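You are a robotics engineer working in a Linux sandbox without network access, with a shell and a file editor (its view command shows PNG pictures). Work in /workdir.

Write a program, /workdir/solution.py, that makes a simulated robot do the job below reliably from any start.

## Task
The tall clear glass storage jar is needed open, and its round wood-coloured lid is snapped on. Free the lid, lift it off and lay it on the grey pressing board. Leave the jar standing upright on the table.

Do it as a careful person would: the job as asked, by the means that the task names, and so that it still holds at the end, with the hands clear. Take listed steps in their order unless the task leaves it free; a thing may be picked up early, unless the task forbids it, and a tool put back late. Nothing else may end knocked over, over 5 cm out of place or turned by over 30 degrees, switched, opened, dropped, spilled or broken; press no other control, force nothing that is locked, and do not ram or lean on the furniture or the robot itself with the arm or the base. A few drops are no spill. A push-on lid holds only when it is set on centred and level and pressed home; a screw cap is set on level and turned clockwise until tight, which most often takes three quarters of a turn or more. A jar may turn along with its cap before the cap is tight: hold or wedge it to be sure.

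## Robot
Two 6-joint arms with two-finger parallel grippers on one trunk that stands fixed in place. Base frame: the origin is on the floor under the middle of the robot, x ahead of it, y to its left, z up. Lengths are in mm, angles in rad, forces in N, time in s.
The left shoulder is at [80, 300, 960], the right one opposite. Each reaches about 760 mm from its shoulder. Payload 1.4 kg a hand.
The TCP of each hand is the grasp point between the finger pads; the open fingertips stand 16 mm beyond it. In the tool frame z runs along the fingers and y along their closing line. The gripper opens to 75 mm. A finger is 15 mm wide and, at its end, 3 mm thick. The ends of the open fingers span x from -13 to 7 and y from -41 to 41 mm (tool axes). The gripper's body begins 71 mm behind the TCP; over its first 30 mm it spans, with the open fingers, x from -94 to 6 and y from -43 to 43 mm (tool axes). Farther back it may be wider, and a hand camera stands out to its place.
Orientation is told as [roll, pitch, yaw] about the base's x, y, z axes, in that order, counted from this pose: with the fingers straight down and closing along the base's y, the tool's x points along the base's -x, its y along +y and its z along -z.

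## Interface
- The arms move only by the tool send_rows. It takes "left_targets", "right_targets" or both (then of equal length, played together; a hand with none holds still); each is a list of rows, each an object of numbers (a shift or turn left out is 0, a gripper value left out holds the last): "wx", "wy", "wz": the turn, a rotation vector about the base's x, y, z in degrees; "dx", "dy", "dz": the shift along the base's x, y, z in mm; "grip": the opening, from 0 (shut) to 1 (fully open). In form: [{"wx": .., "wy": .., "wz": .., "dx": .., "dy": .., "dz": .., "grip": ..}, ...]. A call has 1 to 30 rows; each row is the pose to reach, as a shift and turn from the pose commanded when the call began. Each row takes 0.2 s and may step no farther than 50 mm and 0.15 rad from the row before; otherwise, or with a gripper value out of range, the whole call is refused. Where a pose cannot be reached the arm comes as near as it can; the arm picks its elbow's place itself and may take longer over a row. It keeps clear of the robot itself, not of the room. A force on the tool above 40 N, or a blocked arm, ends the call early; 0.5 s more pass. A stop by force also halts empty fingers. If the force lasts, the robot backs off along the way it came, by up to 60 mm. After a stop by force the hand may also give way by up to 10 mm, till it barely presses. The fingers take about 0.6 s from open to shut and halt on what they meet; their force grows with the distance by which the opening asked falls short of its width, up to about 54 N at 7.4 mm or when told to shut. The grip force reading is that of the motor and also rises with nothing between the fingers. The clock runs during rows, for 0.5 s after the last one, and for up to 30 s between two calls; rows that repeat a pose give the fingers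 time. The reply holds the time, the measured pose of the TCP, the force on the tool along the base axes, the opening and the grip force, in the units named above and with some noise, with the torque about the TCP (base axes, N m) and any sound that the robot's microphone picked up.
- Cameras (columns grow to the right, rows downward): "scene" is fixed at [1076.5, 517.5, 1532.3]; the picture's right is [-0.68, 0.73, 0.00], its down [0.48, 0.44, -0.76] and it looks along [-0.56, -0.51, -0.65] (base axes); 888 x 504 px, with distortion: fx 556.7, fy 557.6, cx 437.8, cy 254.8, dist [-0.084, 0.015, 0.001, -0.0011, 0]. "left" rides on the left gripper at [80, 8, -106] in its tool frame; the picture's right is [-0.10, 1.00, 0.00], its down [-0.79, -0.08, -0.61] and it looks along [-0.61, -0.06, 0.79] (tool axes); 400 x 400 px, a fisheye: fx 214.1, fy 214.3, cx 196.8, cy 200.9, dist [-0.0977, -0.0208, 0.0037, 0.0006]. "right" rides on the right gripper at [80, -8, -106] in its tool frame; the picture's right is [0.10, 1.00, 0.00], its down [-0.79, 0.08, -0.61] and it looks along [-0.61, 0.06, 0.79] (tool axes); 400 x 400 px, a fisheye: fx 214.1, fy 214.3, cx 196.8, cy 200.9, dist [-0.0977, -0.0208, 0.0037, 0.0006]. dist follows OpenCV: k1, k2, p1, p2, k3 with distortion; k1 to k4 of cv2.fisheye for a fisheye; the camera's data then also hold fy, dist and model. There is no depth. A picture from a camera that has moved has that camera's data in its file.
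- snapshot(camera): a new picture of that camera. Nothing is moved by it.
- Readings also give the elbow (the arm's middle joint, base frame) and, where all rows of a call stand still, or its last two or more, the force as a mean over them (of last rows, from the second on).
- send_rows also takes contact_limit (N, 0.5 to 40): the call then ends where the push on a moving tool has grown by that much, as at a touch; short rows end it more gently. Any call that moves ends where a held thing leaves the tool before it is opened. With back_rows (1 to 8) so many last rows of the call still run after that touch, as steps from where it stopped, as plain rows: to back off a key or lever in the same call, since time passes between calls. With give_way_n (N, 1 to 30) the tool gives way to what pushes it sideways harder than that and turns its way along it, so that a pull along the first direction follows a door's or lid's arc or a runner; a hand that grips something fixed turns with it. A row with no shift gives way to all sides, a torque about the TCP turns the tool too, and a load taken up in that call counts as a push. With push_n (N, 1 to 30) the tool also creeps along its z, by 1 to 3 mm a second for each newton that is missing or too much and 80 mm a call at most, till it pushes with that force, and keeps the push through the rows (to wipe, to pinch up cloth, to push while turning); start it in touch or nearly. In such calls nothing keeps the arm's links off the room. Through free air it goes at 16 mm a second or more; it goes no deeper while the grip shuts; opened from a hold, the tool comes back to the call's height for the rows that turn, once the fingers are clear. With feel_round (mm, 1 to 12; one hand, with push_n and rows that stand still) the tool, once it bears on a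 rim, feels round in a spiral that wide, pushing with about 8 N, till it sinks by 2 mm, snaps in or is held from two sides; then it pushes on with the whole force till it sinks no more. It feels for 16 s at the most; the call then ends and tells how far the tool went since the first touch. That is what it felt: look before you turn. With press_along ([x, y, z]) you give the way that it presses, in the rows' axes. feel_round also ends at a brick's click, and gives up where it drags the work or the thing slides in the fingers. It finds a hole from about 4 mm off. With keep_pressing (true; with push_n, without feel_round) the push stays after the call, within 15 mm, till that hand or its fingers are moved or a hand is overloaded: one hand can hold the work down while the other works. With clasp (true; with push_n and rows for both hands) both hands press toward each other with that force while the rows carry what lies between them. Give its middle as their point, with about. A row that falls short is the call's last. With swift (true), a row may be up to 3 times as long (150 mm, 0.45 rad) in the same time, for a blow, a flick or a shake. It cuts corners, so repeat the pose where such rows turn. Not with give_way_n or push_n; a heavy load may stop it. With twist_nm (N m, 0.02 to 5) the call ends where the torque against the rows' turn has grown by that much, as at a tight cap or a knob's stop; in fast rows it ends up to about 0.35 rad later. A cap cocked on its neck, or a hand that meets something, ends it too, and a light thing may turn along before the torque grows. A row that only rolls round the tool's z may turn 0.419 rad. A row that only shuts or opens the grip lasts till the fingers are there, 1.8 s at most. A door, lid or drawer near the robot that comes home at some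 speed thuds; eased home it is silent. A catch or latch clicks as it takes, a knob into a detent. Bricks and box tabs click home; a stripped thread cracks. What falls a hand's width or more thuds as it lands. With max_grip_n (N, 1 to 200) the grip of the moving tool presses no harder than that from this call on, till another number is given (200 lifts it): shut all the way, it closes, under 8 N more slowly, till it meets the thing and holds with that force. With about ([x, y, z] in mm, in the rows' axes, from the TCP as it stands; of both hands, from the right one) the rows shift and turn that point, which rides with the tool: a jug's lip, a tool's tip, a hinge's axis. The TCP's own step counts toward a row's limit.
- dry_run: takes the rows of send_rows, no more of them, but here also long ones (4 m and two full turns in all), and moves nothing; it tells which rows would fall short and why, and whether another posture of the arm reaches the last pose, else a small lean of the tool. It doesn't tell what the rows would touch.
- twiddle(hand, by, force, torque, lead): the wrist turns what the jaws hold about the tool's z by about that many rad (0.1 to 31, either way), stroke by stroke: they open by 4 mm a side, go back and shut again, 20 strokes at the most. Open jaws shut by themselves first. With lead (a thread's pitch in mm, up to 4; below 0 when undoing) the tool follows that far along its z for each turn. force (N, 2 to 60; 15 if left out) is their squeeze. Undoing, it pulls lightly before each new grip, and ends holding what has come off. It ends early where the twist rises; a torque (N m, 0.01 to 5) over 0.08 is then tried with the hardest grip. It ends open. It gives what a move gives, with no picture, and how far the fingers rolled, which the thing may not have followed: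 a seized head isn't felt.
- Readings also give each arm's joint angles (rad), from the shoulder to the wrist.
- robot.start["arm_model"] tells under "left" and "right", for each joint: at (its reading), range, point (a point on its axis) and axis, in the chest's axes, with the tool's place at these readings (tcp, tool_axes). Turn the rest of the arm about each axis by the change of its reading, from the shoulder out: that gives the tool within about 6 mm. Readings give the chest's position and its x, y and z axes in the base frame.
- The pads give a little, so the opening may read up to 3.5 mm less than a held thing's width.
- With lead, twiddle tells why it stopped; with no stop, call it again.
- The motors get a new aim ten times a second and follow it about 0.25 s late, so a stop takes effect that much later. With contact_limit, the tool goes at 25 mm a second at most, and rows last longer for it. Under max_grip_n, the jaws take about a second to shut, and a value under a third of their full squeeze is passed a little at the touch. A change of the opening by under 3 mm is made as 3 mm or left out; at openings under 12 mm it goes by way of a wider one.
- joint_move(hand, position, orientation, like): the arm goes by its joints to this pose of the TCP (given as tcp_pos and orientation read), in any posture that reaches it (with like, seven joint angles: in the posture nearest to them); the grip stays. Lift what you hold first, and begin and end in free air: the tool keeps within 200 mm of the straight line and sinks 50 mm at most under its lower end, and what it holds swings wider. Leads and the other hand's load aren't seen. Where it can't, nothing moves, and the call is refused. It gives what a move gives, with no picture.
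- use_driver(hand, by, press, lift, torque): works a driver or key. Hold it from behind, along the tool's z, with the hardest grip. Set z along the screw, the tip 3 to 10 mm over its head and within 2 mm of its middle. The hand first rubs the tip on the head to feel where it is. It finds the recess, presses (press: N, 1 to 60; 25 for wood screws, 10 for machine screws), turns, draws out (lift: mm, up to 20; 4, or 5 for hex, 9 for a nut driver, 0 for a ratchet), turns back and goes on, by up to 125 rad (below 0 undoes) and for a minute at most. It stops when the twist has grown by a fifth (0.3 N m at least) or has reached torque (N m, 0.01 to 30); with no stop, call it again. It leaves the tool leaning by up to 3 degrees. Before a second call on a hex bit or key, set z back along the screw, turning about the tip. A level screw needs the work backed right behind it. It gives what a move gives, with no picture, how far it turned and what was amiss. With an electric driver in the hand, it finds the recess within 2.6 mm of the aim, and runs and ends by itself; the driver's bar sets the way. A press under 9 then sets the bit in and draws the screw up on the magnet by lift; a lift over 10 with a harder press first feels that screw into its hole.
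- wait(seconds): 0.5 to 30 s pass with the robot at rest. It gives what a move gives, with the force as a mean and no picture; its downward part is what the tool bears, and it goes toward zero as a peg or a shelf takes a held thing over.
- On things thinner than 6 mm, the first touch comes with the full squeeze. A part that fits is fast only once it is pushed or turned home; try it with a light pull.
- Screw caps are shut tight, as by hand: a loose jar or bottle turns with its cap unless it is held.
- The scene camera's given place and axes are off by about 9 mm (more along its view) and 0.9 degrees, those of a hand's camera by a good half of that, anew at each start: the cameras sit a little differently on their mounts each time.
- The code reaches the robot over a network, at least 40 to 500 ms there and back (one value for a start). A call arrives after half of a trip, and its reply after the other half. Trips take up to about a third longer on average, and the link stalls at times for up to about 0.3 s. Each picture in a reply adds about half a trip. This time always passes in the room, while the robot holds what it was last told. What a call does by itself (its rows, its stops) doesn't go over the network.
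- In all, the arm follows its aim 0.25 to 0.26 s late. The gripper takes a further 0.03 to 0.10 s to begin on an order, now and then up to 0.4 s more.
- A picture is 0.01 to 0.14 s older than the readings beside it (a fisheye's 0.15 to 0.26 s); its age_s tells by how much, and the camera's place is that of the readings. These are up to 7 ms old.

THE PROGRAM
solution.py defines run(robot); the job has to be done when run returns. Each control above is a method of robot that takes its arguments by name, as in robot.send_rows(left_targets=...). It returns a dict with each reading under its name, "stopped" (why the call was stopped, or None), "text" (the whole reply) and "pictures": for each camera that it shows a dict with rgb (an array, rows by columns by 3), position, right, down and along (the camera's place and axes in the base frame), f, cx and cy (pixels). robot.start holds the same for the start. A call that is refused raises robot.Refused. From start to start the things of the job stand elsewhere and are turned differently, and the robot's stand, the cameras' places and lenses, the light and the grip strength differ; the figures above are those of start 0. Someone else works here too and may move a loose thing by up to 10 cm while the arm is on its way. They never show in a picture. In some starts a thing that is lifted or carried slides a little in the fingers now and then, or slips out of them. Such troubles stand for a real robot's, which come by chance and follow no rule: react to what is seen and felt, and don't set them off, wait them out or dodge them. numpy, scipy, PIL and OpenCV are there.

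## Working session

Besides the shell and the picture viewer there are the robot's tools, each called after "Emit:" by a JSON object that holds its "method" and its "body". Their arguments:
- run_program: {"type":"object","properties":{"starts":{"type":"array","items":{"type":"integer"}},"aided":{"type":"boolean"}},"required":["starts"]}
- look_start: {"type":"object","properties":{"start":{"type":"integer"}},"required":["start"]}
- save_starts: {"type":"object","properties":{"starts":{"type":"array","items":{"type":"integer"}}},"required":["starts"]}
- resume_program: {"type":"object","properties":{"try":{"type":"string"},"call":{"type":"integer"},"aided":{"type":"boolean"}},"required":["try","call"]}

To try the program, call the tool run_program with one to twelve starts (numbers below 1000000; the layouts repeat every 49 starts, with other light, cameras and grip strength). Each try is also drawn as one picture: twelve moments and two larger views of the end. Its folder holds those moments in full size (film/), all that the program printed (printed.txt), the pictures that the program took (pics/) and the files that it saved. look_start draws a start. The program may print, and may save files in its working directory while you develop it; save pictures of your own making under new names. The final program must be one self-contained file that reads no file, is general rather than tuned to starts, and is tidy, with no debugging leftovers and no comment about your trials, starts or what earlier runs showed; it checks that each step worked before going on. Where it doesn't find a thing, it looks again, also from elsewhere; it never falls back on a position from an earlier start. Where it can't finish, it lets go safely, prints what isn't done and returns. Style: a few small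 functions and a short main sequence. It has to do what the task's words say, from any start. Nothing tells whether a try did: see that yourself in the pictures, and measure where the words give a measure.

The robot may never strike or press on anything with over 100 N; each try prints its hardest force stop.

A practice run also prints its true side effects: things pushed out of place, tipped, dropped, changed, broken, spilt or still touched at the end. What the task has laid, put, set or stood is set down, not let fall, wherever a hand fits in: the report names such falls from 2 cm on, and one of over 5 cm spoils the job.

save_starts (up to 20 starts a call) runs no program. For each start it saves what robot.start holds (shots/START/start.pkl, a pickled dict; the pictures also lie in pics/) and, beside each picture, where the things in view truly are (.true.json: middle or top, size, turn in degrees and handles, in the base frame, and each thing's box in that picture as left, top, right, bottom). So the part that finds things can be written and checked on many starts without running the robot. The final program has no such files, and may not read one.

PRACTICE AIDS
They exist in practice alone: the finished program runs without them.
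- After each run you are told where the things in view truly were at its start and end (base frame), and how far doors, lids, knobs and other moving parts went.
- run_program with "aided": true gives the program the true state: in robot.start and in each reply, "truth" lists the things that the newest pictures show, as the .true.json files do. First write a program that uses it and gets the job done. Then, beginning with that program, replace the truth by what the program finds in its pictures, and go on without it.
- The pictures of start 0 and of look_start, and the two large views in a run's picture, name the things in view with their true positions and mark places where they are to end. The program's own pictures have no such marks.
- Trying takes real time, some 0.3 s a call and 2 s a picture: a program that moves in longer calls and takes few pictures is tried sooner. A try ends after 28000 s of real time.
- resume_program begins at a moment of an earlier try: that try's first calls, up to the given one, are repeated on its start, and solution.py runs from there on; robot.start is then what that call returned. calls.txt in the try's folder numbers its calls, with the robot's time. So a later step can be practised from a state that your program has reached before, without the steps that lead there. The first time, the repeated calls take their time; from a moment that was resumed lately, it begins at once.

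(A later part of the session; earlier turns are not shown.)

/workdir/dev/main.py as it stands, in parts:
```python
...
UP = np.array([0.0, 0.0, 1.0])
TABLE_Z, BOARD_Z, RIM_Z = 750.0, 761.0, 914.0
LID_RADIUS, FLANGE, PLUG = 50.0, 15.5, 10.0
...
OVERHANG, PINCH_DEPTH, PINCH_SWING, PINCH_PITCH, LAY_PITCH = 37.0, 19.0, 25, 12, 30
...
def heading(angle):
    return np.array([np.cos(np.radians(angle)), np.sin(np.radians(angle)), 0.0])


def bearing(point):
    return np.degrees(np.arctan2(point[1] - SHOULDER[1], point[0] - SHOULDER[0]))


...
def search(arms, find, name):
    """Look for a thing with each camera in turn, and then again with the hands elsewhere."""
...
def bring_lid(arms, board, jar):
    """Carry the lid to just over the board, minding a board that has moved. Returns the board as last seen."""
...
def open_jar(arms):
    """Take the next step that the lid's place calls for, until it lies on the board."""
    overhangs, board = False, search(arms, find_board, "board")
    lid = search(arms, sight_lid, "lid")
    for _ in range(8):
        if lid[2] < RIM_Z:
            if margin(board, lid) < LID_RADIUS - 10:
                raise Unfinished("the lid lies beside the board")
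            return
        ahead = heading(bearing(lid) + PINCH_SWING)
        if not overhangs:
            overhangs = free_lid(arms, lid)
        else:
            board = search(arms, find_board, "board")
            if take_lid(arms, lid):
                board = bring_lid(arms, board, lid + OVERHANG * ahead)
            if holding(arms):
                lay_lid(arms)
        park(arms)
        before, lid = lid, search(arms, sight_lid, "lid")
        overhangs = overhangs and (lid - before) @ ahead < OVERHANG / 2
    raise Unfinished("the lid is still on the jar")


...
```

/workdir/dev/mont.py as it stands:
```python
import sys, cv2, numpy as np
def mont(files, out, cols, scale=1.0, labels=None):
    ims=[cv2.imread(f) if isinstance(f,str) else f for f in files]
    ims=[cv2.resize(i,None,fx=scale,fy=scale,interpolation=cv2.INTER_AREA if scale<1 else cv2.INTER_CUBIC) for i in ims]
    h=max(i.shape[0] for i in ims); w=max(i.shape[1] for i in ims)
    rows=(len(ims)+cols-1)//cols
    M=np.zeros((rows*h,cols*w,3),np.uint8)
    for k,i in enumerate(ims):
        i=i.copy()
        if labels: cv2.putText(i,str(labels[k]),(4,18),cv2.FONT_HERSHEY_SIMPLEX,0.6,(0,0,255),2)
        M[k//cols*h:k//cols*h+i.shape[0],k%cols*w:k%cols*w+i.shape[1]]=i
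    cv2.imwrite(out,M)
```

View /tmp/m028.png

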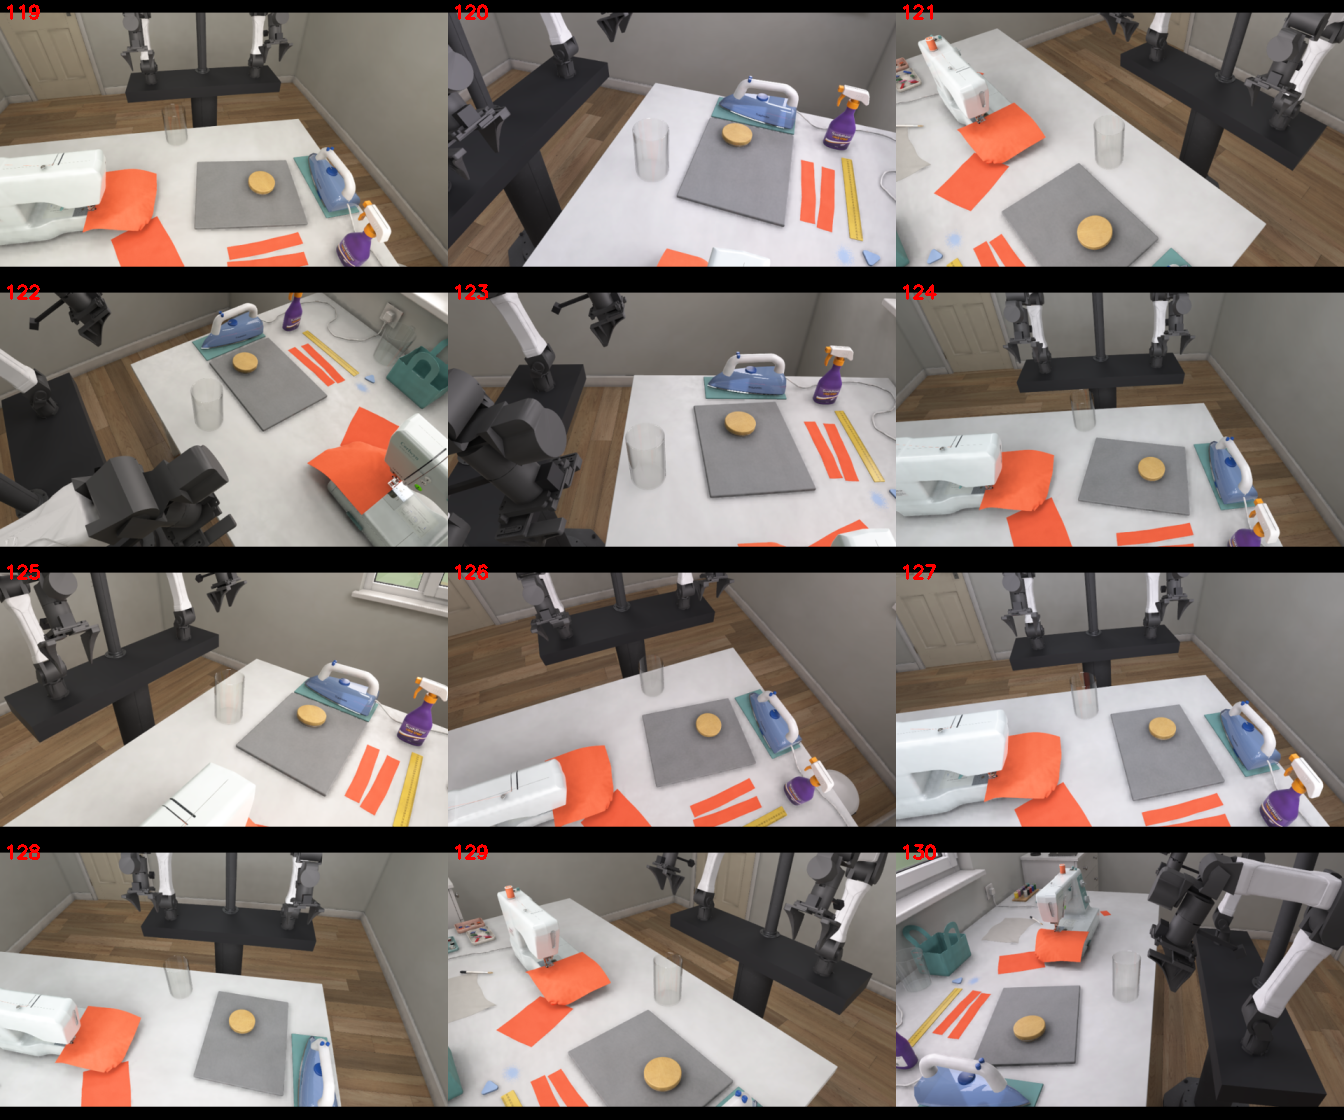

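```bash
cd /workdir && cat dev/spy.py dev/build.sh; cat runs/028_start120/trace.txt | cut -c1-220 | tail -50
```

```text
# ======================= development wrapper =======================
import pickle as _pickle, sys as _sys, traceback as _tb
np.set_printoptions(precision=1, suppress=True, linewidth=200)
_run = run
WATCH = globals().get('WATCH', ())
class _Spy:
    def __init__(s, robot):
        s.r = robot; s.start = robot.start; s.Refused = robot.Refused; s.log = [dict(robot.start)]; s.out = open('trace.txt', 'w'); s.n = 0
    def say(s, *a): print(*a, file=s.out); s.out.flush()
    def __getattr__(s, name):
        def call(**kw):
            rep = getattr(s.r, name)(**kw); s.n += 1
            st = [f.name + ':' + str(f.lineno) for f in _tb.extract_stack()[:-1] if f.filename == _tb.extract_stack()[-1].filename and f.name not in ('run', 'shift', 'look')]
            s.log.append(dict(rep, call=name, kw=kw, stack=st))
            line = '%3d %s ' % (s.n, '>'.join(x.split(':')[0] for x in st))
            if name == 'snapshot':
                line += 'SNAP ' + kw['camera'] + ' ' + ' '.join('%s%s t%s' % (t['name'][:3], np.array(t['centre']), t['tilt']) for t in rep.get('truth') or [] if t['name'] in ('lid', 'glass storage jar'))
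            elif 'clock' in rep:
                line += 't%.0f' % rep['clock']
                for h in HANDS:
                    if h + '_targets' in kw:
                        r = kw[h + '_targets'][-1]
                        line += ' | %s d%s p%s F%s T%s w%.0f' % (h[0], np.array([r.get(k, 0) for k in ('dx', 'dy', 'dz')]), np.array(rep[h + '_tcp_pos']), np.array(rep[h + '_force']).round().astype(int), (np.array(rep[h + '_ft_torque'])*100).round().astype(int), rep[h + '_gripper_width'])
                if rep['stopped']: line += ' STOPPED ' + str(rep['stopped'])
                for l in rep['text'].split('\n'):
                    if not l.startswith(('clock', 'left', 'right', 'chest')): line += ' !! ' + l
            if name == 'send_rows' and (st[-1].split(':')[0] in WATCH or len(st) > 1 and st[-2].split(':')[0] + '>go' in WATCH) and s.start.get('truth') is not None:
                p = s.r.snapshot(camera='left'); s.n += 1; s.log.append(dict(p, call='snapshot', kw={}, stack=st))
                line += '  => ' + ' '.join('%s%s t%s' % (t['name'][:3], np.array(t['centre']).astype(int), t['tilt']) for t in p.get('truth') or [] if t['name'] in ('lid', 'glass storage jar'))
            s.say(' '.join(line.split()).replace('[ ', '[').replace('. ', ' ').replace('.]', ']'))
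            return rep
        return call
_find = find_lid
def run(robot):
    global find_lid
    spy = _Spy(robot)
    def find_lid(pic, *a, **k):
        r = _find(pic, *a, **k); spy.log[-1]['used'] = {q: v for q, v in pic.items() if q != 'rgb'}; spy.log[-1]['fit'] = r
        spy.say('        lid', None if r is None else (r[0], r[1].as_rotvec(degrees=True)[:2]))
        return r
    try:
        _run(spy)
    except Exception:
        print(_tb.format_exc()[-160:])
    _pickle.dump(spy.log, open('log.pkl', 'wb'))
#!/bin/bash
# usage: build.sh [watched function names...]
cd /workdir
{ cat dev/main.py; printf '\nWATCH = ('; for w in "$@"; do printf '"%s",' "$w"; done; echo ')'; cat dev/spy.py; } > solution.py
python3 -m py_compile solution.py
38 open_jar>free_lid>unclasp t36 | l d[12.3 37.9 -15.3] p[459.8 86.7 936.9] F[-3 3 0] T[-4 7 -7] w75 | r d[12.6 -37.2 -27.3] p[455.3 10.9 948.9] F[-4 -4 0] T[11 -7 9] w75
39 open_jar>free_lid>unclasp t38 | l d[-3 30 5] p[460.5 111.2 940.1] F[3 -3 0] T[0 -4 6] w75 | r d[-3 -30 5] p[455 -11.6 950.7] F[4 2 0] T[-1 0 -6] w75
40 open_jar>free_lid SNAP left
        lid (array([481.8,  38.5, 925.1]), array([ 0., -0.]))
41 open_jar>free_lid SNAP right
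        lid (array([477.1,  55.9, 938.7]), array([0., 0.]))
42 open_jar>park t40 | l d[0 0 89.9] p[457.4 112.2 1025.4] F[0 0 -2] T[4 1 5] w75 | r d[0 0 79.3] p[452.8 -13.6 1023.5] F[0 1 -1] T[0 -6 -7] w75
43 open_jar>park>go t42 | l d[-166.4 187.8 20.9] p[291.4 298.9 1049.8] F[-1 0 -3] T[-4 -6 -8] w75 | r d[-161.8 -286.4 22.8] p[289.7 -299.6 1052.3] F[0 0 -2] T[4 -6 2] w75
44 open_jar>search SNAP scene
        lid (array([479. ,  29.5, 971.2]), array([-0.,  0.]))
45 open_jar>search SNAP scene
46 open_jar>take_lid>line_up>go t47 | l d[50 -211 -36.7] p[341.6 89.5 1019 ] F[1 1 3] T[8 10 -10] w75
47 open_jar>take_lid>line_up SNAP left
        lid (array([477. ,  49.9, 930.2]), array([2.2, 1. ]))
48 open_jar>take_lid>line_up>go t48 | l d[28.3 -37.7 6.5] p[367.7 52.3 1023.6] F[-1 3 0] T[-9 -5 6] w75
49 open_jar>take_lid>line_up SNAP left
        lid (array([479.2,  48.2, 935.5]), array([0.1, 0.2]))
50 open_jar>take_lid>line_up>go t50 | l d[21.9 -1.4 -89.6] p[390.3 46.9 936.8] F[0 1 4] T[3 10 -1] w75
51 open_jar>take_lid>line_up>go t51 | l d[-0.7 4 -2.8] p[389.5 51.8 934.7] F[-1 -1 2] T[4 6 3] w75
52 open_jar>take_lid>line_up SNAP left
        lid (array([478.8,  48.2, 932.7]), array([-0.,  0.]))
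53 open_jar>take_lid>line_up>go t52 | l d[-0.6 -0.7 -3.9] p[389.3 51.5 930.6] F[-1 -2 2] T[6 7 4] w75
54 open_jar>take_lid>line_up SNAP left
        lid (array([477.4,  48.5, 932.9]), array([-0.,  0.]))
55 open_jar>take_lid>go t54 | l d[42 -4.7 0.4] p[429.9 49.3 930.3] F[-2 2 2] T[-6 -7 2] w75
56 open_jar>take_lid>go t55 | l d[1.4 -2.5 0.7] p[432.2 46.2 930.1] F[-2 1 3] T[-2 3 3] w75
57 open_jar>take_lid t56 | l d[0 0 0] p[433.3 45.6 936.6] F[-2 2 3] T[-6 -7 -1] w25
58 open_jar>take_lid t58 | l d[0 0 70] p[431.8 48 989.2] F[2 -2 -6] T[-4 -7 2] w25
59 open_jar>bring_lid>go t62 | l d[244 217.5 19.3] p[673.4 263.1 1015.9] F[-9 0 -1] T[1 -7 3] w24
60 open_jar>bring_lid SNAP scene
61 open_jar>bring_lid>go t64 | l d[2.4 2.4 -162.4] p[679 263 856.1] F[0 -1 1] T[-5 13 -4] w24
62 open_jar>lay_lid>touch_down t65 | l d[-0 -0 -7] p[678.9 263.1 849.6] F[0 -1 2] T[-3 10 -3] w24
63 open_jar>lay_lid>touch_down t66 | l d[-0 -0 -7] p[679.4 263.1 843.2] F[0 0 2] T[-4 11 -1] w24
64 open_jar>lay_lid>touch_down t68 | l d[-0 -0 -7] p[679.1 263.6 835.6] F[0 1 2] T[-4 9 1] w24
65 open_jar>lay_lid>touch_down t69 | l d[-0 -0 -7] p[678.7 263.6 827.8] F[-1 0 2] T[-2 11 -2] w24
66 open_jar>lay_lid>touch_down t70 | l d[-0 -0 -7] p[678 263.5 819.6] F[-2 0 1] T[-2 8 -3] w24
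67 open_jar>lay_lid>touch_down t71 | l d[-0 -0 -7] p[678.6 263.9 815.3] F[-2 0 2] T[-2 11 -2] w24
68 open_jar>lay_lid>touch_down t72 | l d[-0 -0 -7] p[680.4 263.6 813.6] F[-4 0 4] T[-4 6 -1] w24
69 open_jar>lay_lid>touch_down t74 | l d[-0 -0 -7] p[682.3 263.7 812 ] F[-5 1 4] T[-3 4 -1] w24
70 open_jar>lay_lid t75 | l d[0 0 0] p[682.1 263.9 810.8] F[-2 0 3] T[-4 -11 1] w53
71 open_jar>lay_lid>touch_down t76 | l d[-0 -0 -7] p[678.1 264.7 794.3] F[-4 0 2] T[-4 -2 2] w52
72 open_jar>lay_lid>touch_down t77 | l d[-0 -0 -7] p[680.6 264 793.9] F[-4 0 4] T[-10 3 1] w52
73 open_jar>lay_lid>touch_down t78 | l d[-0 -0 -7] p[683.7 263.8 793.5] F[-5 0 4] T[-4 13 -4] w52
74 open_jar>lay_lid>touch_down t79 | l d[-0 -0 -7] p[686.7 263.5 793.2] F[-5 1 4] T[-2 5 3] w52
75 open_jar>lay_lid t80 | l d[0 0 12] p[686.9 263.6 793.8] F[3 0 -1] T[-3 -6 4] w52
76 open_jar>lay_lid t83 | l d[-56.3 2.8 0 ] p[632.5 268.4 793.6] F[5 0 -2] T[-3 4 -6] w52
77 open_jar>park t85 | l d[0 0 236.4] p[622.8 269.8 1011.6] F[0 1 -2] T[3 -6 1] w52 | r d[0 0 0] p[290.1 -299.9 1054.1] F[0 0 -2] T[0 -3 5] w75
78 open_jar>park>go t88 | l d[-331.8 30.2 34.7] p[293.6 299 1054.8] F[5 -1 4] T[4 1 -4] w75 | r d[0.9 -0.1 -7.8] p[291.8 -300.6 1047.6] F[2 2 2] T[-5 1 1] w75
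79 open_jar>search SNAP scene
        lid (array([715.7, 270.1, 805.8]), array([0., 0.]))
```

```bash
cd /workdir && cat runs/028_start128/trace.txt | cut -c1-260 | sed -n 1,70p
```

```text
1 park t1 | l d[0 0 4.1] p[306.7 299.3 1028.3] F[-2 0 -2] T[1 -6 0] w75 | r d[0 0 5] p[276.9 -183.9 1027.5] F[-2 -1 -2] T[4 -7 3] w75
2 park>go t2 | l d[-15.7 0.7 18 ] p[292.7 300.4 1049 ] F[2 -1 2] T[1 8 -1] w75 | r d[14.1 -116.1 18.8] p[292.7 -300.3 1047.4] F[1 0 2] T[-2 3 -5] w75
3 calibrate SNAP left
4 calibrate SNAP right
5 open_jar>search SNAP scene
6 open_jar>search SNAP scene
        lid (array([ 501.6, -136.8,  959.3]), array([0., 0.]))
7 open_jar>free_lid>line_up>go t7 | l d[138.6 -364.6 -28.3] p[429.2 -61.8 1019.6] F[-2 3 0] T[2 5 3] w75 | r d[138.6 58.4 -26.7] p[429.1 -239.8 1020.5] F[-5 3 -3] T[-5 -2 -3] w75
8 open_jar>free_lid>line_up SNAP left
        lid (array([ 451.1, -167. ,  948.1]), array([-4.4, -3.9]))
9 open_jar>free_lid>line_up SNAP right
        lid (array([ 457.8, -154.3,  928. ]), array([ 2.4, -2.3]))
10 open_jar>free_lid>line_up>go t8 | l d[-15.6 -10.6 18.4] p[416.8 -75.2 1030.9] F[5 -3 0] T[3 4 3] w75 | r d[-7.5 -7.4 1.8] p[423.7 -247.1 1019.8] F[3 -2 1] T[-4 7 -1] w75
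11 open_jar>free_lid>line_up SNAP left
        lid (array([ 445.4, -161.9,  941.2]), array([-0.5,  0.3]))
12 open_jar>free_lid>line_up SNAP right
        lid (array([ 454.2, -158.2,  923.2]), array([0.4, 0.6]))
13 open_jar>free_lid>line_up>go t11 | l d[5.2 -20.5 -76.5] p[421.4 -94.2 969.4] F[0 0 2] T[3 3 -1] w75 | r d[7.7 22.8 -83 ] p[432.2 -227 946.5] F[1 -1 1] T[0 -1 3] w75
14 open_jar>free_lid>line_up>go t12 | l d[0.6 -1.5 -15 ] p[421.9 -95.4 948.2] F[-3 3 -1] T[1 -10 0] w75 | r d[-0.8 2.7 -9.7] p[431.5 -223 935.8] F[1 -2 2] T[2 4 2] w75
15 open_jar>free_lid>line_up>go t13 | l d[0.1 -0.3 6.2] p[420.8 -95 948 ] F[5 -2 -1] T[1 8 -3] w75 | r d[-0.1 -1.3 1 ] p[431.7 -224.5 935.1] F[0 0 1] T[4 -2 3] w75
16 open_jar>free_lid>line_up SNAP left
        lid (array([ 445.6, -163.4,  940.8]), array([ 0., -0.]))
17 open_jar>free_lid>line_up SNAP right
        lid (array([ 453.8, -157.4,  924.6]), array([0., 0.]))
18 open_jar>free_lid>clasp>go t15 | l d[8.5 -9.7 3.7] p[429.4 -103.9 959.5] F[-5 3 -1] T[-5 -1 3] w75 | r d[5.9 8.4 0.4] p[432.7 -216 934 ] F[-4 0 0] T[0 0 2] w75
19 open_jar>free_lid>clasp>go t16 | l d[-0.1 -3.8 -7.8] p[428.5 -107.9 951.4] F[-3 3 0] T[-1 1 -3] w75 | r d[4.9 2.9 1.5] p[438.5 -213.8 935 ] F[-2 0 0] T[-3 2 1] w75
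20 open_jar>free_lid>clasp>go t17 | l d[0.8 -2.8 0.3] p[430 -110.4 951.1] F[-3 4 0] T[-5 -1 -6] w75 | r d[-0.9 3.7 0.5] p[439.5 -209.9 935.8] F[1 0 1] T[4 2 3] w75
21 open_jar>free_lid>clasp>go t18 | l d[-0.7 -3.3 0.6] p[429.9 -114.4 952.4] F[-3 4 -1] T[-5 -5 -2] w75 | r d[-1.9 2.8 -0.3] p[437.8 -206.9 932.8] F[3 -2 -1] T[3 -1 3] w75
22 open_jar>free_lid>clasp>go t20 | l d[-0.6 -2.3 -0.7] p[428.5 -116.9 951.1] F[-4 4 0] T[-7 -4 -6] w75 | r d[-0.2 2.8 2.7] p[437.3 -203.3 934 ] F[4 -2 0] T[4 2 6] w75
23 open_jar>free_lid>clasp>go t21 | l d[0.8 -2.8 0.6] p[429.1 -119.6 951.4] F[-3 4 0] T[0 -3 -3] w75 | r d[0.3 2.2 1.5] p[436.9 -202.2 934.9] F[1 0 -1] T[4 -3 6] w75
24 open_jar>free_lid>clasp>go t22 | l d[0.2 -3.1 0.3] p[429 -121.2 951.3] F[-4 5 0] T[-7 -7 -4] w75 | r d[0.7 4.1 0.6] p[437.5 -200.9 935.6] F[1 -2 0] T[0 1 2] w75
25 open_jar>free_lid>clasp>go t23 | l d[0.3 -4.5 0.4] p[429.4 -121.7 950.9] F[-4 6 -1] T[-5 -4 0] w75 | r d[0.1 5.8 -0.1] p[438 -200 935.8] F[2 -4 0] T[9 9 5] w75
26 open_jar>free_lid>clasp>go t24 | l d[-0.1 -7 0.8] p[431.5 -122.4 949.4] F[-4 9 0] T[-6 -2 -3] w75 | r d[-0.4 7.9 -0.3] p[440.3 -198.7 935.7] F[-1 -5 0] T[10 12 4] w75
27 open_jar>free_lid>clasp t26 | l d[-8.8 -17.1 9 ] p[432.8 -124.1 949 ] F[-8 16 1] T[-5 -6 -8] w75 | r d[-7.7 16 2.9] p[441.5 -197 935.7] F[-2 -8 1] T[14 16 7] w75 !! heard: pop
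28 open_jar>free_lid><genexpr>>carry t27 | l d[0 0 8] p[432.3 -123.1 950.2] F[-3 11 0] T[-12 5 -6] w75 | r d[0 0 8] p[441.2 -196.2 936.9] F[-3 -9 -2] T[7 -9 3] w75
29 open_jar>free_lid><genexpr>>carry t28 | l d[0.5 -0.9 11.9] p[432.8 -123.2 957.1] F[-1 9 -1] T[-5 7 -2] w75 | r d[0.5 -0.9 11.8] p[441.6 -196.1 944.6] F[0 -7 -2] T[7 -10 -4] w75
30 open_jar>free_lid><genexpr>>carry t30 | l d[0.2 -1.2 10.1] p[433.2 -123.4 962.6] F[-2 11 -1] T[1 0 3] w75 | r d[0.2 -0.9 9.2] p[442.1 -196.2 953.5] F[2 -7 -2] T[-2 -6 -11] w75
31 open_jar>free_lid><genexpr>>carry t31 | l d[-0.2 -1.9 4.6] p[432.2 -122.9 963.6] F[-4 11 -2] T[-10 3 -9] w75 | r d[-0.2 0.2 0.3] p[441.5 -195.8 953.6] F[2 -7 -3] T[-4 -4 0] w75
32 open_jar>free_lid><genexpr>>carry t32 | l d[-37 14.8 2.7] p[397.3 -109.7 959.3] F[7 1 -1] T[10 5 12] w75 | r d[-37 14.8 -0.8] p[407.6 -175.9 965 ] F[2 -7 3] T[-15 0 -27] w75
33 open_jar>free_lid><genexpr>>carry t33 | l d[0.9 -6.6 0.2] p[397.8 -109.2 958.1] F[-2 11 -2] T[4 1 10] w75 | r d[0.9 -0.7 -19.4] p[408.6 -176.2 957.7] F[-2 -8 6] T[-9 6 -11] w75
34 open_jar>free_lid><genexpr>>carry t34 | l d[-0.1 -5.5 1.5] p[400 -111.1 964.6] F[-3 13 -2] T[9 18 6] w75 | r d[-0.1 -2.4 -12.3] p[409.7 -180.3 949.9] F[-2 -9 8] T[-3 6 -15] w75
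35 open_jar>free_lid><genexpr>>carry t35 | l d[-1.8 -2.6 -5 ] p[400.8 -111.4 964.3] F[-2 15 0] T[2 22 1] w75 | r d[-1.8 0.6 -4.6] p[410.1 -179.7 948.8] F[-2 -12 10] T[-7 22 -5] w75
36 open_jar>free_lid>unclasp t38 | l d[17 43.2 -31.7] p[401.5 -107.8 963.1] F[-1 3 1] T[0 9 -7] w75 | r d[17.4 -21.8 13.9] p[411.2 -181.5 949.3] F[-2 -2 0] T[0 -3 -2] w75
37 open_jar>free_lid>unclasp t40 | l d[-3 30 5] p[397.6 -85.9 962.1] F[3 -4 2] T[5 2 4] w75 | r d[-3 -30 5] p[406.5 -207.6 950.5] F[-1 2 -1] T[-4 -3 -3] w75
38 open_jar>free_lid SNAP left
        lid (array([ 423.6, -145. ,  950. ]), array([-0.,  0.]))
39 open_jar>free_lid SNAP right
        lid (array([ 429. , -143.3,  934.5]), array([0., 0.]))
40 open_jar>park t42 | l d[0 0 67.9] p[398.6 -85.1 1024.9] F[-1 1 -3] T[-6 -9 4] w75 | r d[0 0 79.5] p[407.3 -207.8 1026.6] F[-3 2 -4] T[-3 -6 -3] w75
41 open_jar>park>go t45 | l d[-107.6 385.1 21.4] p[291.3 298.7 1054.2] F[2 -3 0] T[-4 4 5] w75 | r d[-116.3 -92.2 19.7] p[291.4 -301 1050.5] F[-2 0 -2] T[-1 -2 1] w75
42 open_jar>search SNAP scene
        lid (array([ 477.5, -122.3,  966.9]), array([0., 0.]))
43 open_jar>search SNAP scene
44 open_jar>take_lid>line_up>go t50 | l d[37 -399.6 -41.1] p[327.6 -93.2 1014.3] F[-1 4 0] T[4 2 2] w75
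45 open_jar>take_lid>line_up SNAP left
        lid (array([ 414.1, -149.1,  945.5]), array([-1.9,  2.9]))
46 open_jar>take_lid>line_up>go t51 | l d[-10.3 -11.4 25.2] p[318 -110.6 1038.2] F[1 -2 1] T[5 10 0] w75
47 open_jar>take_lid>line_up SNAP left
        lid (array([ 416. , -143.4,  950.1]), array([-0.3,  0.6]))
48 open_jar>take_lid>line_up>go t53 | l d[15.5 1.3 -89.1] p[331.6 -111.9 957.4] F[-1 -1 3] T[-1 5 -3] w75
49 open_jar>take_lid>line_up>go t54 | l d[1.9 2.6 -8.3] p[333.1 -106.5 944.6] F[-1 3 1] T[5 -1 -6] w75
50 open_jar>take_lid>line_up>go t56 | l d[0.4 -2.8 4.5] p[333.7 -109.2 945.7] F[-1 2 -1] T[2 0 -1] w75
51 open_jar>take_lid>line_up SNAP left
        lid (array([ 415.3, -141.6,  950.6]), array([ 0. , -0.1]))
52 open_jar>take_lid>go t58 | l d[37.8 -18.1 2.9] p[370 -126.5 955 ] F[-2 4 2] T[-4 1 6] w75
53 open_jar>take_lid>go t59 | l d[1.5 -0.8 -6.4] p[371.6 -127.7 949.2] F[-2 3 0] T[-8 -2 3] w75
54 open_jar>take_lid t60 | l d[0 0 0] p[373 -130.5 956.7] F[0 0 2] T[2 -13 5] w25
55 open_jar>take_lid t62 | l d[0 0 70] p[372.6 -128.5 1001 ] F[0 0 -3] T[4 -3 -2] w25
56 open_jar>bring_lid>go t66 | l d[168.6 261.2 7.5] p[539.2 133.9 1014.5] F[-5 2 -2] T[-6 -7 8] w25
57 open_jar>bring_lid SNAP scene
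```

Emit:
{"method": "run_program", "body": {"starts": [131,132,133,134,135,136,137,138,139,140,141,142]}}

```text
start 131: the program ran to its end; ended at 90 s after 72 calls; force stops 0; side effects: none; picture: runs/029_start131/film.png
truly, at the start (base frame, mm): glass storage jar middle [483.0, -1.0, 832.0], turned 11.0 degrees; pressing board top [710.0, 110.0, 761.0], turned -90.0 degrees; lid middle [483.0, -1.0, 917.0], turned 11.0 degrees
truly, at the end (base frame, mm): glass storage jar middle [484.0, 0.0, 832.0], turned 10.0 degrees; pressing board top [710.0, 110.0, 761.0], turned -90.0 degrees
truly, parts that move: iron heat dial turns from 0 (shut) to 270 (open) degrees: 0 at the start, 0 to 0 on the way, 0 at the end; spray bottle trigger turns from 0 (shut) to 20 (open) degrees: -0 at the start, -0 to -0 on the way, -0 at the end
The jar is open and its lid lies on the board.

start 132: the program ran to its end; ended at 94 s after 73 calls; force stops 0; side effects: none; picture: runs/029_start132/film.png
truly, at the start (base frame, mm): glass storage jar middle [456.0, -91.0, 832.0], turned -162.0 degrees; pressing board top [710.0, 110.0, 761.0], turned -90.0 degrees; lid middle [456.0, -91.0, 917.0], turned -162.0 degrees
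truly, at the end (base frame, mm): glass storage jar middle [455.0, -88.0, 832.0], turned -163.0 degrees; pressing board top [709.0, 110.0, 761.0], turned -90.0 degrees
truly, parts that move: accessory drawer slides from 0 (shut) to 56 (open) mm: 0 at the start, 0 to 0 on the way, 0 at the end; presser foot slides from 0 (shut) to 9 (open) mm: 1 at the start, 1 to 1 on the way, 1 at the end; iron heat dial turns from 0 (shut) to 270 (open) degrees: 0 at the start, 0 to 0 on the way, 0 at the end; spray bottle trigger turns from 0 (shut) to 20 (open) degrees: -0 at the start, -0 to -0 on the way, -0 at the end
The jar is open and its lid lies on the board.

start 133: the program ran to its end; ended at 84 s after 69 calls; force stops 0; side effects: none; picture: runs/029_start133/film.png
truly, at the start (base frame, mm): glass storage jar middle [429.0, 137.0, 832.0], turned 23.0 degrees; pressing board top [762.0, 137.0, 761.0], turned 8.0 degrees; lid middle [429.0, 137.0, 917.0], turned 23.0 degrees; accessory drawer middle [736.0, -367.0, 778.0], slid to 0.0 (shut 0.0, open 56.0); upper basket panel middle [814.0, -256.0, 822.0], its own corners [[696.0, -159.0, 789.0], [702.0, -363.0, 833.0], [935.0, -354.0, 839.0], [907.0, -208.0, 762.0]], 89% lying open; reverse button middle [812.0, -387.0, 968.0], slid to -0.0 (shut 0.0, open 2.0); start and stop button middle [817.0, -390.0, 936.0], slid to -0.0 (shut 0.0, open 2.0); needle up and down button middle [809.0, -387.0, 989.0], slid to -0.0 (shut 0.0, open 2.0); speed slider middle [803.0, -444.0, 1004.0], slid to 0.0 (shut 0.0, open 42.0)
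truly, at the end (base frame, mm): glass storage jar middle [430.0, 139.0, 832.0], turned 23.0 degrees; pressing board top [762.0, 137.0, 761.0], turned 8.0 degrees
truly, parts that move: accessory drawer slides from 0 (shut) to 56 (open) mm: 0 at the start, 0 to 0 on the way, 0 at the end; reverse button slides from 0 (shut) to 2 (open) mm: -0 at the start, -0 to -0 on the way, -0 at the end; start and stop button slides from 0 (shut) to 2 (open) mm: -0 at the start, -0 to -0 on the way, -0 at the end; needle up and down button slides from 0 (shut) to 2 (open) mm: -0 at the start, -0 to -0 on the way, -0 at the end; speed slider slides from 0 (shut) to 42 (open) mm: 0 at the start, 0 to 0 on the way, 0 at the end; iron heat dial turns from 0 (shut) to 270 (open) degrees: 0 at the start, 0 to 0 on the way, 0 at the end
The jar is open and its lid lies on the board.

start 134: the program ran to its end; ended at 87 s after 75 calls; force stops 0; side effects: none; picture: runs/029_start134/film.png
truly, at the start (base frame, mm): glass storage jar middle [363.0, -37.0, 832.0], turned -83.0 degrees; pressing board top [704.0, 100.0, 761.0], turned 89.0 degrees; lid middle [363.0, -37.0, 917.0], turned -83.0 degrees
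truly, at the end (base frame, mm): glass storage jar middle [364.0, -36.0, 832.0], turned -83.0 degrees; pressing board top [704.0, 100.0, 761.0], turned 89.0 degrees
truly, parts that move: spray bottle trigger turns from 0 (shut) to 20 (open) degrees: -0 at the start, -0 to -0 on the way, -0 at the end
The jar is open and its lid lies on the board.

start 135: the program ran to its end; ended at 101 s after 78 calls; force stops 0; side effects: none; picture: runs/029_start135/film.png
truly, at the start (base frame, mm): glass storage jar middle [460.0, -156.0, 832.0], turned -26.0 degrees; pressing board top [744.0, 96.0, 761.0], turned 82.0 degrees; lid middle [460.0, -156.0, 917.0], turned -26.0 degrees
truly, at the end (base frame, mm): glass storage jar middle [460.0, -156.0, 832.0], turned -25.0 degrees; pressing board top [744.0, 96.0, 761.0], turned 82.0 degrees
truly, parts that move: accessory drawer slides from 0 (shut) to 56 (open) mm: 0 at the start, 0 to 0 on the way, 0 at the end; presser foot slides from 0 (shut) to 9 (open) mm: 1 at the start, 1 to 1 on the way, 1 at the end; iron heat dial turns from 0 (shut) to 270 (open) degrees: 0 at the start, 0 to 0 on the way, 0 at the end
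The jar is open and its lid lies on the board.

start 136: the program ran to its end; ended at 99 s after 70 calls; force stops 0; side effects: none; picture: runs/029_start136/film.png
truly, at the start (base frame, mm): glass storage jar middle [476.0, -19.0, 832.0], turned -42.0 degrees; pressing board top [760.0, 160.0, 761.0], turned -90.0 degrees; lid middle [476.0, -19.0, 917.0], turned -42.0 degrees
truly, at the end (base frame, mm): glass storage jar middle [477.0, -17.0, 832.0], turned -42.0 degrees; pressing board top [760.0, 160.0, 761.0], turned -90.0 degrees
truly, parts that move: accessory drawer slides from 0 (shut) to 56 (open) mm: 0 at the start, 0 to 0 on the way, 0 at the end; iron heat dial turns from 0 (shut) to 270 (open) degrees: 0 at the start, 0 to 0 on the way, 0 at the end; spray bottle trigger turns from 0 (shut) to 20 (open) degrees: -0 at the start, -0 to -0 on the way, -0 at the end
The jar is open and its lid lies on the board.

start 137: the program ran to its end; ended at 86 s after 74 calls; force stops 0; side effects: none; picture: runs/029_start137/film.png
truly, at the start (base frame, mm): glass storage jar middle [520.0, 30.0, 832.0], turned -144.0 degrees; pressing board top [760.0, 210.0, 761.0], turned -90.0 degrees; lid middle [520.0, 30.0, 917.0], turned -144.0 degrees
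truly, at the end (base frame, mm): glass storage jar middle [521.0, 30.0, 832.0], turned -144.0 degrees; pressing board top [760.0, 210.0, 761.0], turned -90.0 degrees
truly, parts that move: accessory drawer slides from 0 (shut) to 56 (open) mm: 0 at the start, 0 to 0 on the way, 0 at the end; iron heat dial turns from 0 (shut) to 270 (open) degrees: 0 at the start, 0 to 0 on the way, 0 at the end; spray bottle trigger turns from 0 (shut) to 20 (open) degrees: -0 at the start, -0 to -0 on the way, -0 at the end
The jar is open and its lid lies on the board.

start 138: the program ran to its end; ended at 107 s after 81 calls; force stops 0; side effects: none; picture: runs/029_start138/film.png
truly, at the start (base frame, mm): glass storage jar middle [341.0, -120.0, 832.0], turned 50.0 degrees; pressing board top [678.0, 58.0, 761.0], turned -98.0 degrees; lid middle [341.0, -120.0, 917.0], turned 50.0 degrees
truly, at the end (base frame, mm): glass storage jar middle [342.0, -120.0, 832.0], turned 50.0 degrees; pressing board top [678.0, 58.0, 761.0], turned -98.0 degrees
truly, parts that move: accessory drawer slides from 0 (shut) to 56 (open) mm: 0 at the start, 0 to 0 on the way, 0 at the end
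The jar is open and its lid lies on the board.

start 139: the program ran to its end; ended at 88 s after 73 calls; force stops 0; side effects: none; picture: runs/029_start139/film.png
truly, at the start (base frame, mm): glass storage jar middle [395.0, -59.0, 832.0], turned -35.0 degrees; pressing board top [730.0, 202.0, 761.0], turned -96.0 degrees; lid middle [395.0, -59.0, 917.0], turned -35.0 degrees
truly, at the end (base frame, mm): glass storage jar middle [396.0, -59.0, 832.0], turned -34.0 degrees; pressing board top [730.0, 202.0, 761.0], turned -96.0 degrees
truly, parts that move: accessory drawer slides from 0 (shut) to 56 (open) mm: 0 at the start, 0 to 0 on the way, 0 at the end; iron heat dial turns from 0 (shut) to 270 (open) degrees: 0 at the start, 0 to 0 on the way, 0 at the end; spray bottle trigger turns from 0 (shut) to 20 (open) degrees: -0 at the start, -0 to -0 on the way, -0 at the end
The jar is open and its lid lies on the board.

start 140: the program ran to its end; ended at 94 s after 76 calls; force stops 0; side effects: none; picture: runs/029_start140/film.png
truly, at the start (base frame, mm): glass storage jar middle [433.0, -78.0, 832.0], turned 54.0 degrees; pressing board top [715.0, 35.0, 761.0], turned -95.0 degrees; lid middle [433.0, -78.0, 917.0], turned 54.0 degrees
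truly, at the end (base frame, mm): glass storage jar middle [434.0, -79.0, 832.0], turned 55.0 degrees; pressing board top [715.0, 35.0, 761.0], turned -95.0 degrees
truly, parts that move: accessory drawer slides from 0 (shut) to 56 (open) mm: 0 at the start, 0 to 0 on the way, 0 at the end; iron heat dial turns from 0 (shut) to 270 (open) degrees: 0 at the start, 0 to 0 on the way, 0 at the end; spray bottle trigger turns from 0 (shut) to 20 (open) degrees: -0 at the start, -0 to -0 on the way, -0 at the end
The jar is open and its lid lies on the board.

start 141: the program ran to its end; ended at 85 s after 75 calls; force stops 0; side effects: none; picture: runs/029_start141/film.png
truly, at the start (base frame, mm): glass storage jar middle [427.0, -10.0, 832.0], turned -76.0 degrees; pressing board top [670.0, 88.0, 761.0], turned -95.0 degrees; lid middle [427.0, -10.0, 917.0], turned -76.0 degrees
truly, at the end (base frame, mm): glass storage jar middle [428.0, -9.0, 832.0], turned -76.0 degrees; pressing board top [670.0, 88.0, 761.0], turned -95.0 degrees
truly, parts that move: iron heat dial turns from 0 (shut) to 270 (open) degrees: 0 at the start, 0 to 0 on the way, 0 at the end; spray bottle trigger turns from 0 (shut) to 20 (open) degrees: -0 at the start, -0 to -0 on the way, -0 at the end
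The jar is open and its lid lies on the board.

start 142: the program ran to its end; ended at 100 s after 71 calls; force stops 0; side effects: none; picture: runs/029_start142/film.png
truly, at the start (base frame, mm): glass storage jar middle [465.0, -83.0, 832.0], turned 141.0 degrees; pressing board top [750.0, 136.0, 761.0], turned 91.0 degrees; lid middle [465.0, -83.0, 917.0], turned 141.0 degrees
truly, at the end (base frame, mm): glass storage jar middle [465.0, -82.0, 832.0], turned 142.0 degrees; pressing board top [750.0, 136.0, 761.0], turned 91.0 degrees
truly, parts that move: accessory drawer slides from 0 (shut) to 56 (open) mm: 0 at the start, 0 to 0 on the way, 0 at the end; presser foot slides from 0 (shut) to 9 (open) mm: 1 at the start, 1 to 1 on the way, 1 at the end; iron heat dial turns from 0 (shut) to 270 (open) degrees: 0 at the start, 0 to 0 on the way, 0 at the end; spray bottle trigger turns from 0 (shut) to 20 (open) degrees: -0 at the start, -0 to -0 on the way, -0 at the end
The jar is open and its lid lies on the board.
```

```bash
cd /workdir && cat > dev/ends.py <<'E'
import sys,glob,cv2,re; sys.path.insert(0,'/workdir/dev')
from mont import mont
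ds=sorted(glob.glob(f'/workdir/runs/{sys.argv[1]}_start*'),key=lambda d:int(d.split('start')[1]))
fs=[sorted(glob.glob(d+'/film/11_*'))[0] for d in ds]
mont([cv2.imread(f)[20:380] for f in fs],'/tmp/ends.png',4,0.55,[d.split('start')[1] for d in ds])
E
python3 dev/ends.py 029; python3 dev/sq.py 029
```

```text
start131 F 10 10P 10 9 9 9 8 9 9 10 | dz 0 0 0 -0 0 0 -0 1 0 0 | T -2 2 5 -6 -5 -6 -12 -12 -8 -7 | gap 0 1 
start132 F 10 10 9P 9 9 8 10 8 8 8 8 | dz 0 0 1 1 1 1 1 0 1 0 0 | T 4 -2 7 1 2 2 -2 -10 -9 -10 -4 | gap 0 2 
start133 F 12 11P 11 11 10 10 7 9 10 12 | dz 0 0 -0 -0 0 0 3 3 1 0 | T 8 10 1 -2 2 0 0 -4 3 2 | gap 0 1 
start134 F 13 11P 10 8 8 8 8 9 10 10 | dz 0 0 1 1 1 0 1 1 0 0 | T -3 -2 -2 4 -4 1 4 4 2 7 | gap 0 2 
start135 F 9 9 8P 8 7 7 7 5 7 7 9 | dz 0 0 1 1 1 0 0 -2 -3 -2 -2 | T -6 -8 -5 -2 2 -2 -4 -2 -6 -3 2 | gap 0 1 
start136 F 11 10 9P 10 9 8 9 8 10 9 9 | dz 0 0 0 -0 -0 -0 -0 -0 -1 -0 -0 | T 2 -2 0 -6 -2 -7 -7 -12 -8 -9 -12 | gap 0 2 
start137 F 11 10P 11 10 10 10 8 8 9 8 | dz 0 -0 -1 -0 -0 0 1 2 3 3 | T 5 -4 -6 -4 -6 -5 -4 -3 2 -2 | gap -0 1 
start138 F 10 7 9P 7 7 7 7 5 6 7 8 | dz 0 0 1 0 0 0 1 -2 5 -1 -1 | T -9 2 6 -0 -8 -11 -9 -1 8 4 7 | gap -1 1 
start139 F 11 9 8P 7 7 7 7 6 8 7 9 | dz 0 -0 1 0 1 1 1 0 0 0 0 | T -2 4 1 -2 -1 1 -6 6 2 -0 -1 | gap 0 1 
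start140 F 10 10 10P 10 9 9 8 8 10 9 10 | dz 0 0 1 1 1 -0 0 -1 -1 -0 -0 | T -2 -6 -5 -5 -2 0 0 2 1 8 -2 | gap 0 2 
start141 F 11 11P 9 9 9 9 9 9 10 10 | dz 0 0 0 0 1 1 1 0 -0 0 | T 6 4 0 6 0 -1 -3 2 1 6 | gap 0 1 
start142 F 11 11 9P 9 10 9 9 7 8 9 10 | dz 0 -0 1 0 0 1 1 0 -1 -1 -1 | T 4 1 1 -2 3 0 -3 -3 1 0 -5 | gap -0 1 
```

View /tmp/ends.png

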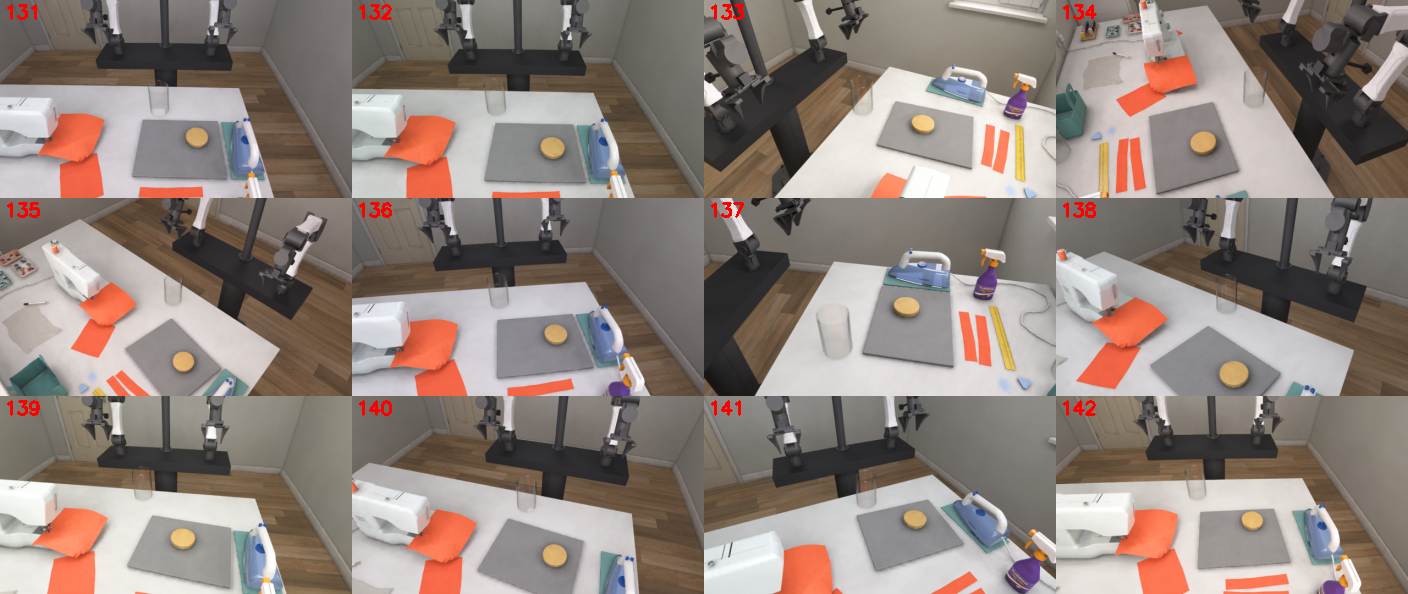

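```bash
cd /workdir && cp dev/main.py dev/main_v5.py && python3 - <<'E'
s=open('dev/main.py').read()
def rep(a,b):
    global s
    assert s.count(a)==1,a
    s=s.replace(a,b)
rep("TABLE_Z, BOARD_Z, RIM_Z = 750.0, 761.0, 914.0","BOARD_Z, RIM_Z = 761.0, 914.0")
rep('''        ahead = heading(bearing(lid) + PINCH_SWING)
        if not overhangs:
''','''        jar = lid + OVERHANG * heading(bearing(lid) + PINCH_SWING)      # if the lid overhangs
        if not overhangs:
''')
rep("board = bring_lid(arms, board, lid + OVERHANG * ahead)","board = bring_lid(arms, board, jar)")
rep('''        before, lid = lid, search(arms, sight_lid, "lid")
        overhangs = overhangs and (lid - before) @ ahead < OVERHANG / 2
''','''        lid = search(arms, sight_lid, "lid")
        overhangs = overhangs and np.linalg.norm(lid - jar) > OVERHANG / 2      # or it has slid back
''')
open('dev/main.py','w').write(s)
E
cat > dev/stale.py <<'E'

# stale sightings: the first or the second one is off by 70..100 mm
_sight = sight_lid
_count = [0]
def sight_lid(pic):
    r = _sight(pic)
    if r is not None:
        _count[0] += 1
        rng = np.random.default_rng(int(abs(_first.setdefault('k', r[0] * 1000))))
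        a, d = rng.uniform(0, 360, 2), rng.uniform(70, 100, 2)
        if _count[0] <= 2:
            off = d[_count[0] - 1] * heading(a[_count[0] - 1]); print('stale', _count[0], off.round()[:2], end='; ')
            r = r + off
    return r
_first = {}
E
dev/build.sh && cat dev/stale.py >> solution.py && python3 -m py_compile solution.py
```

```text
(no output)
```

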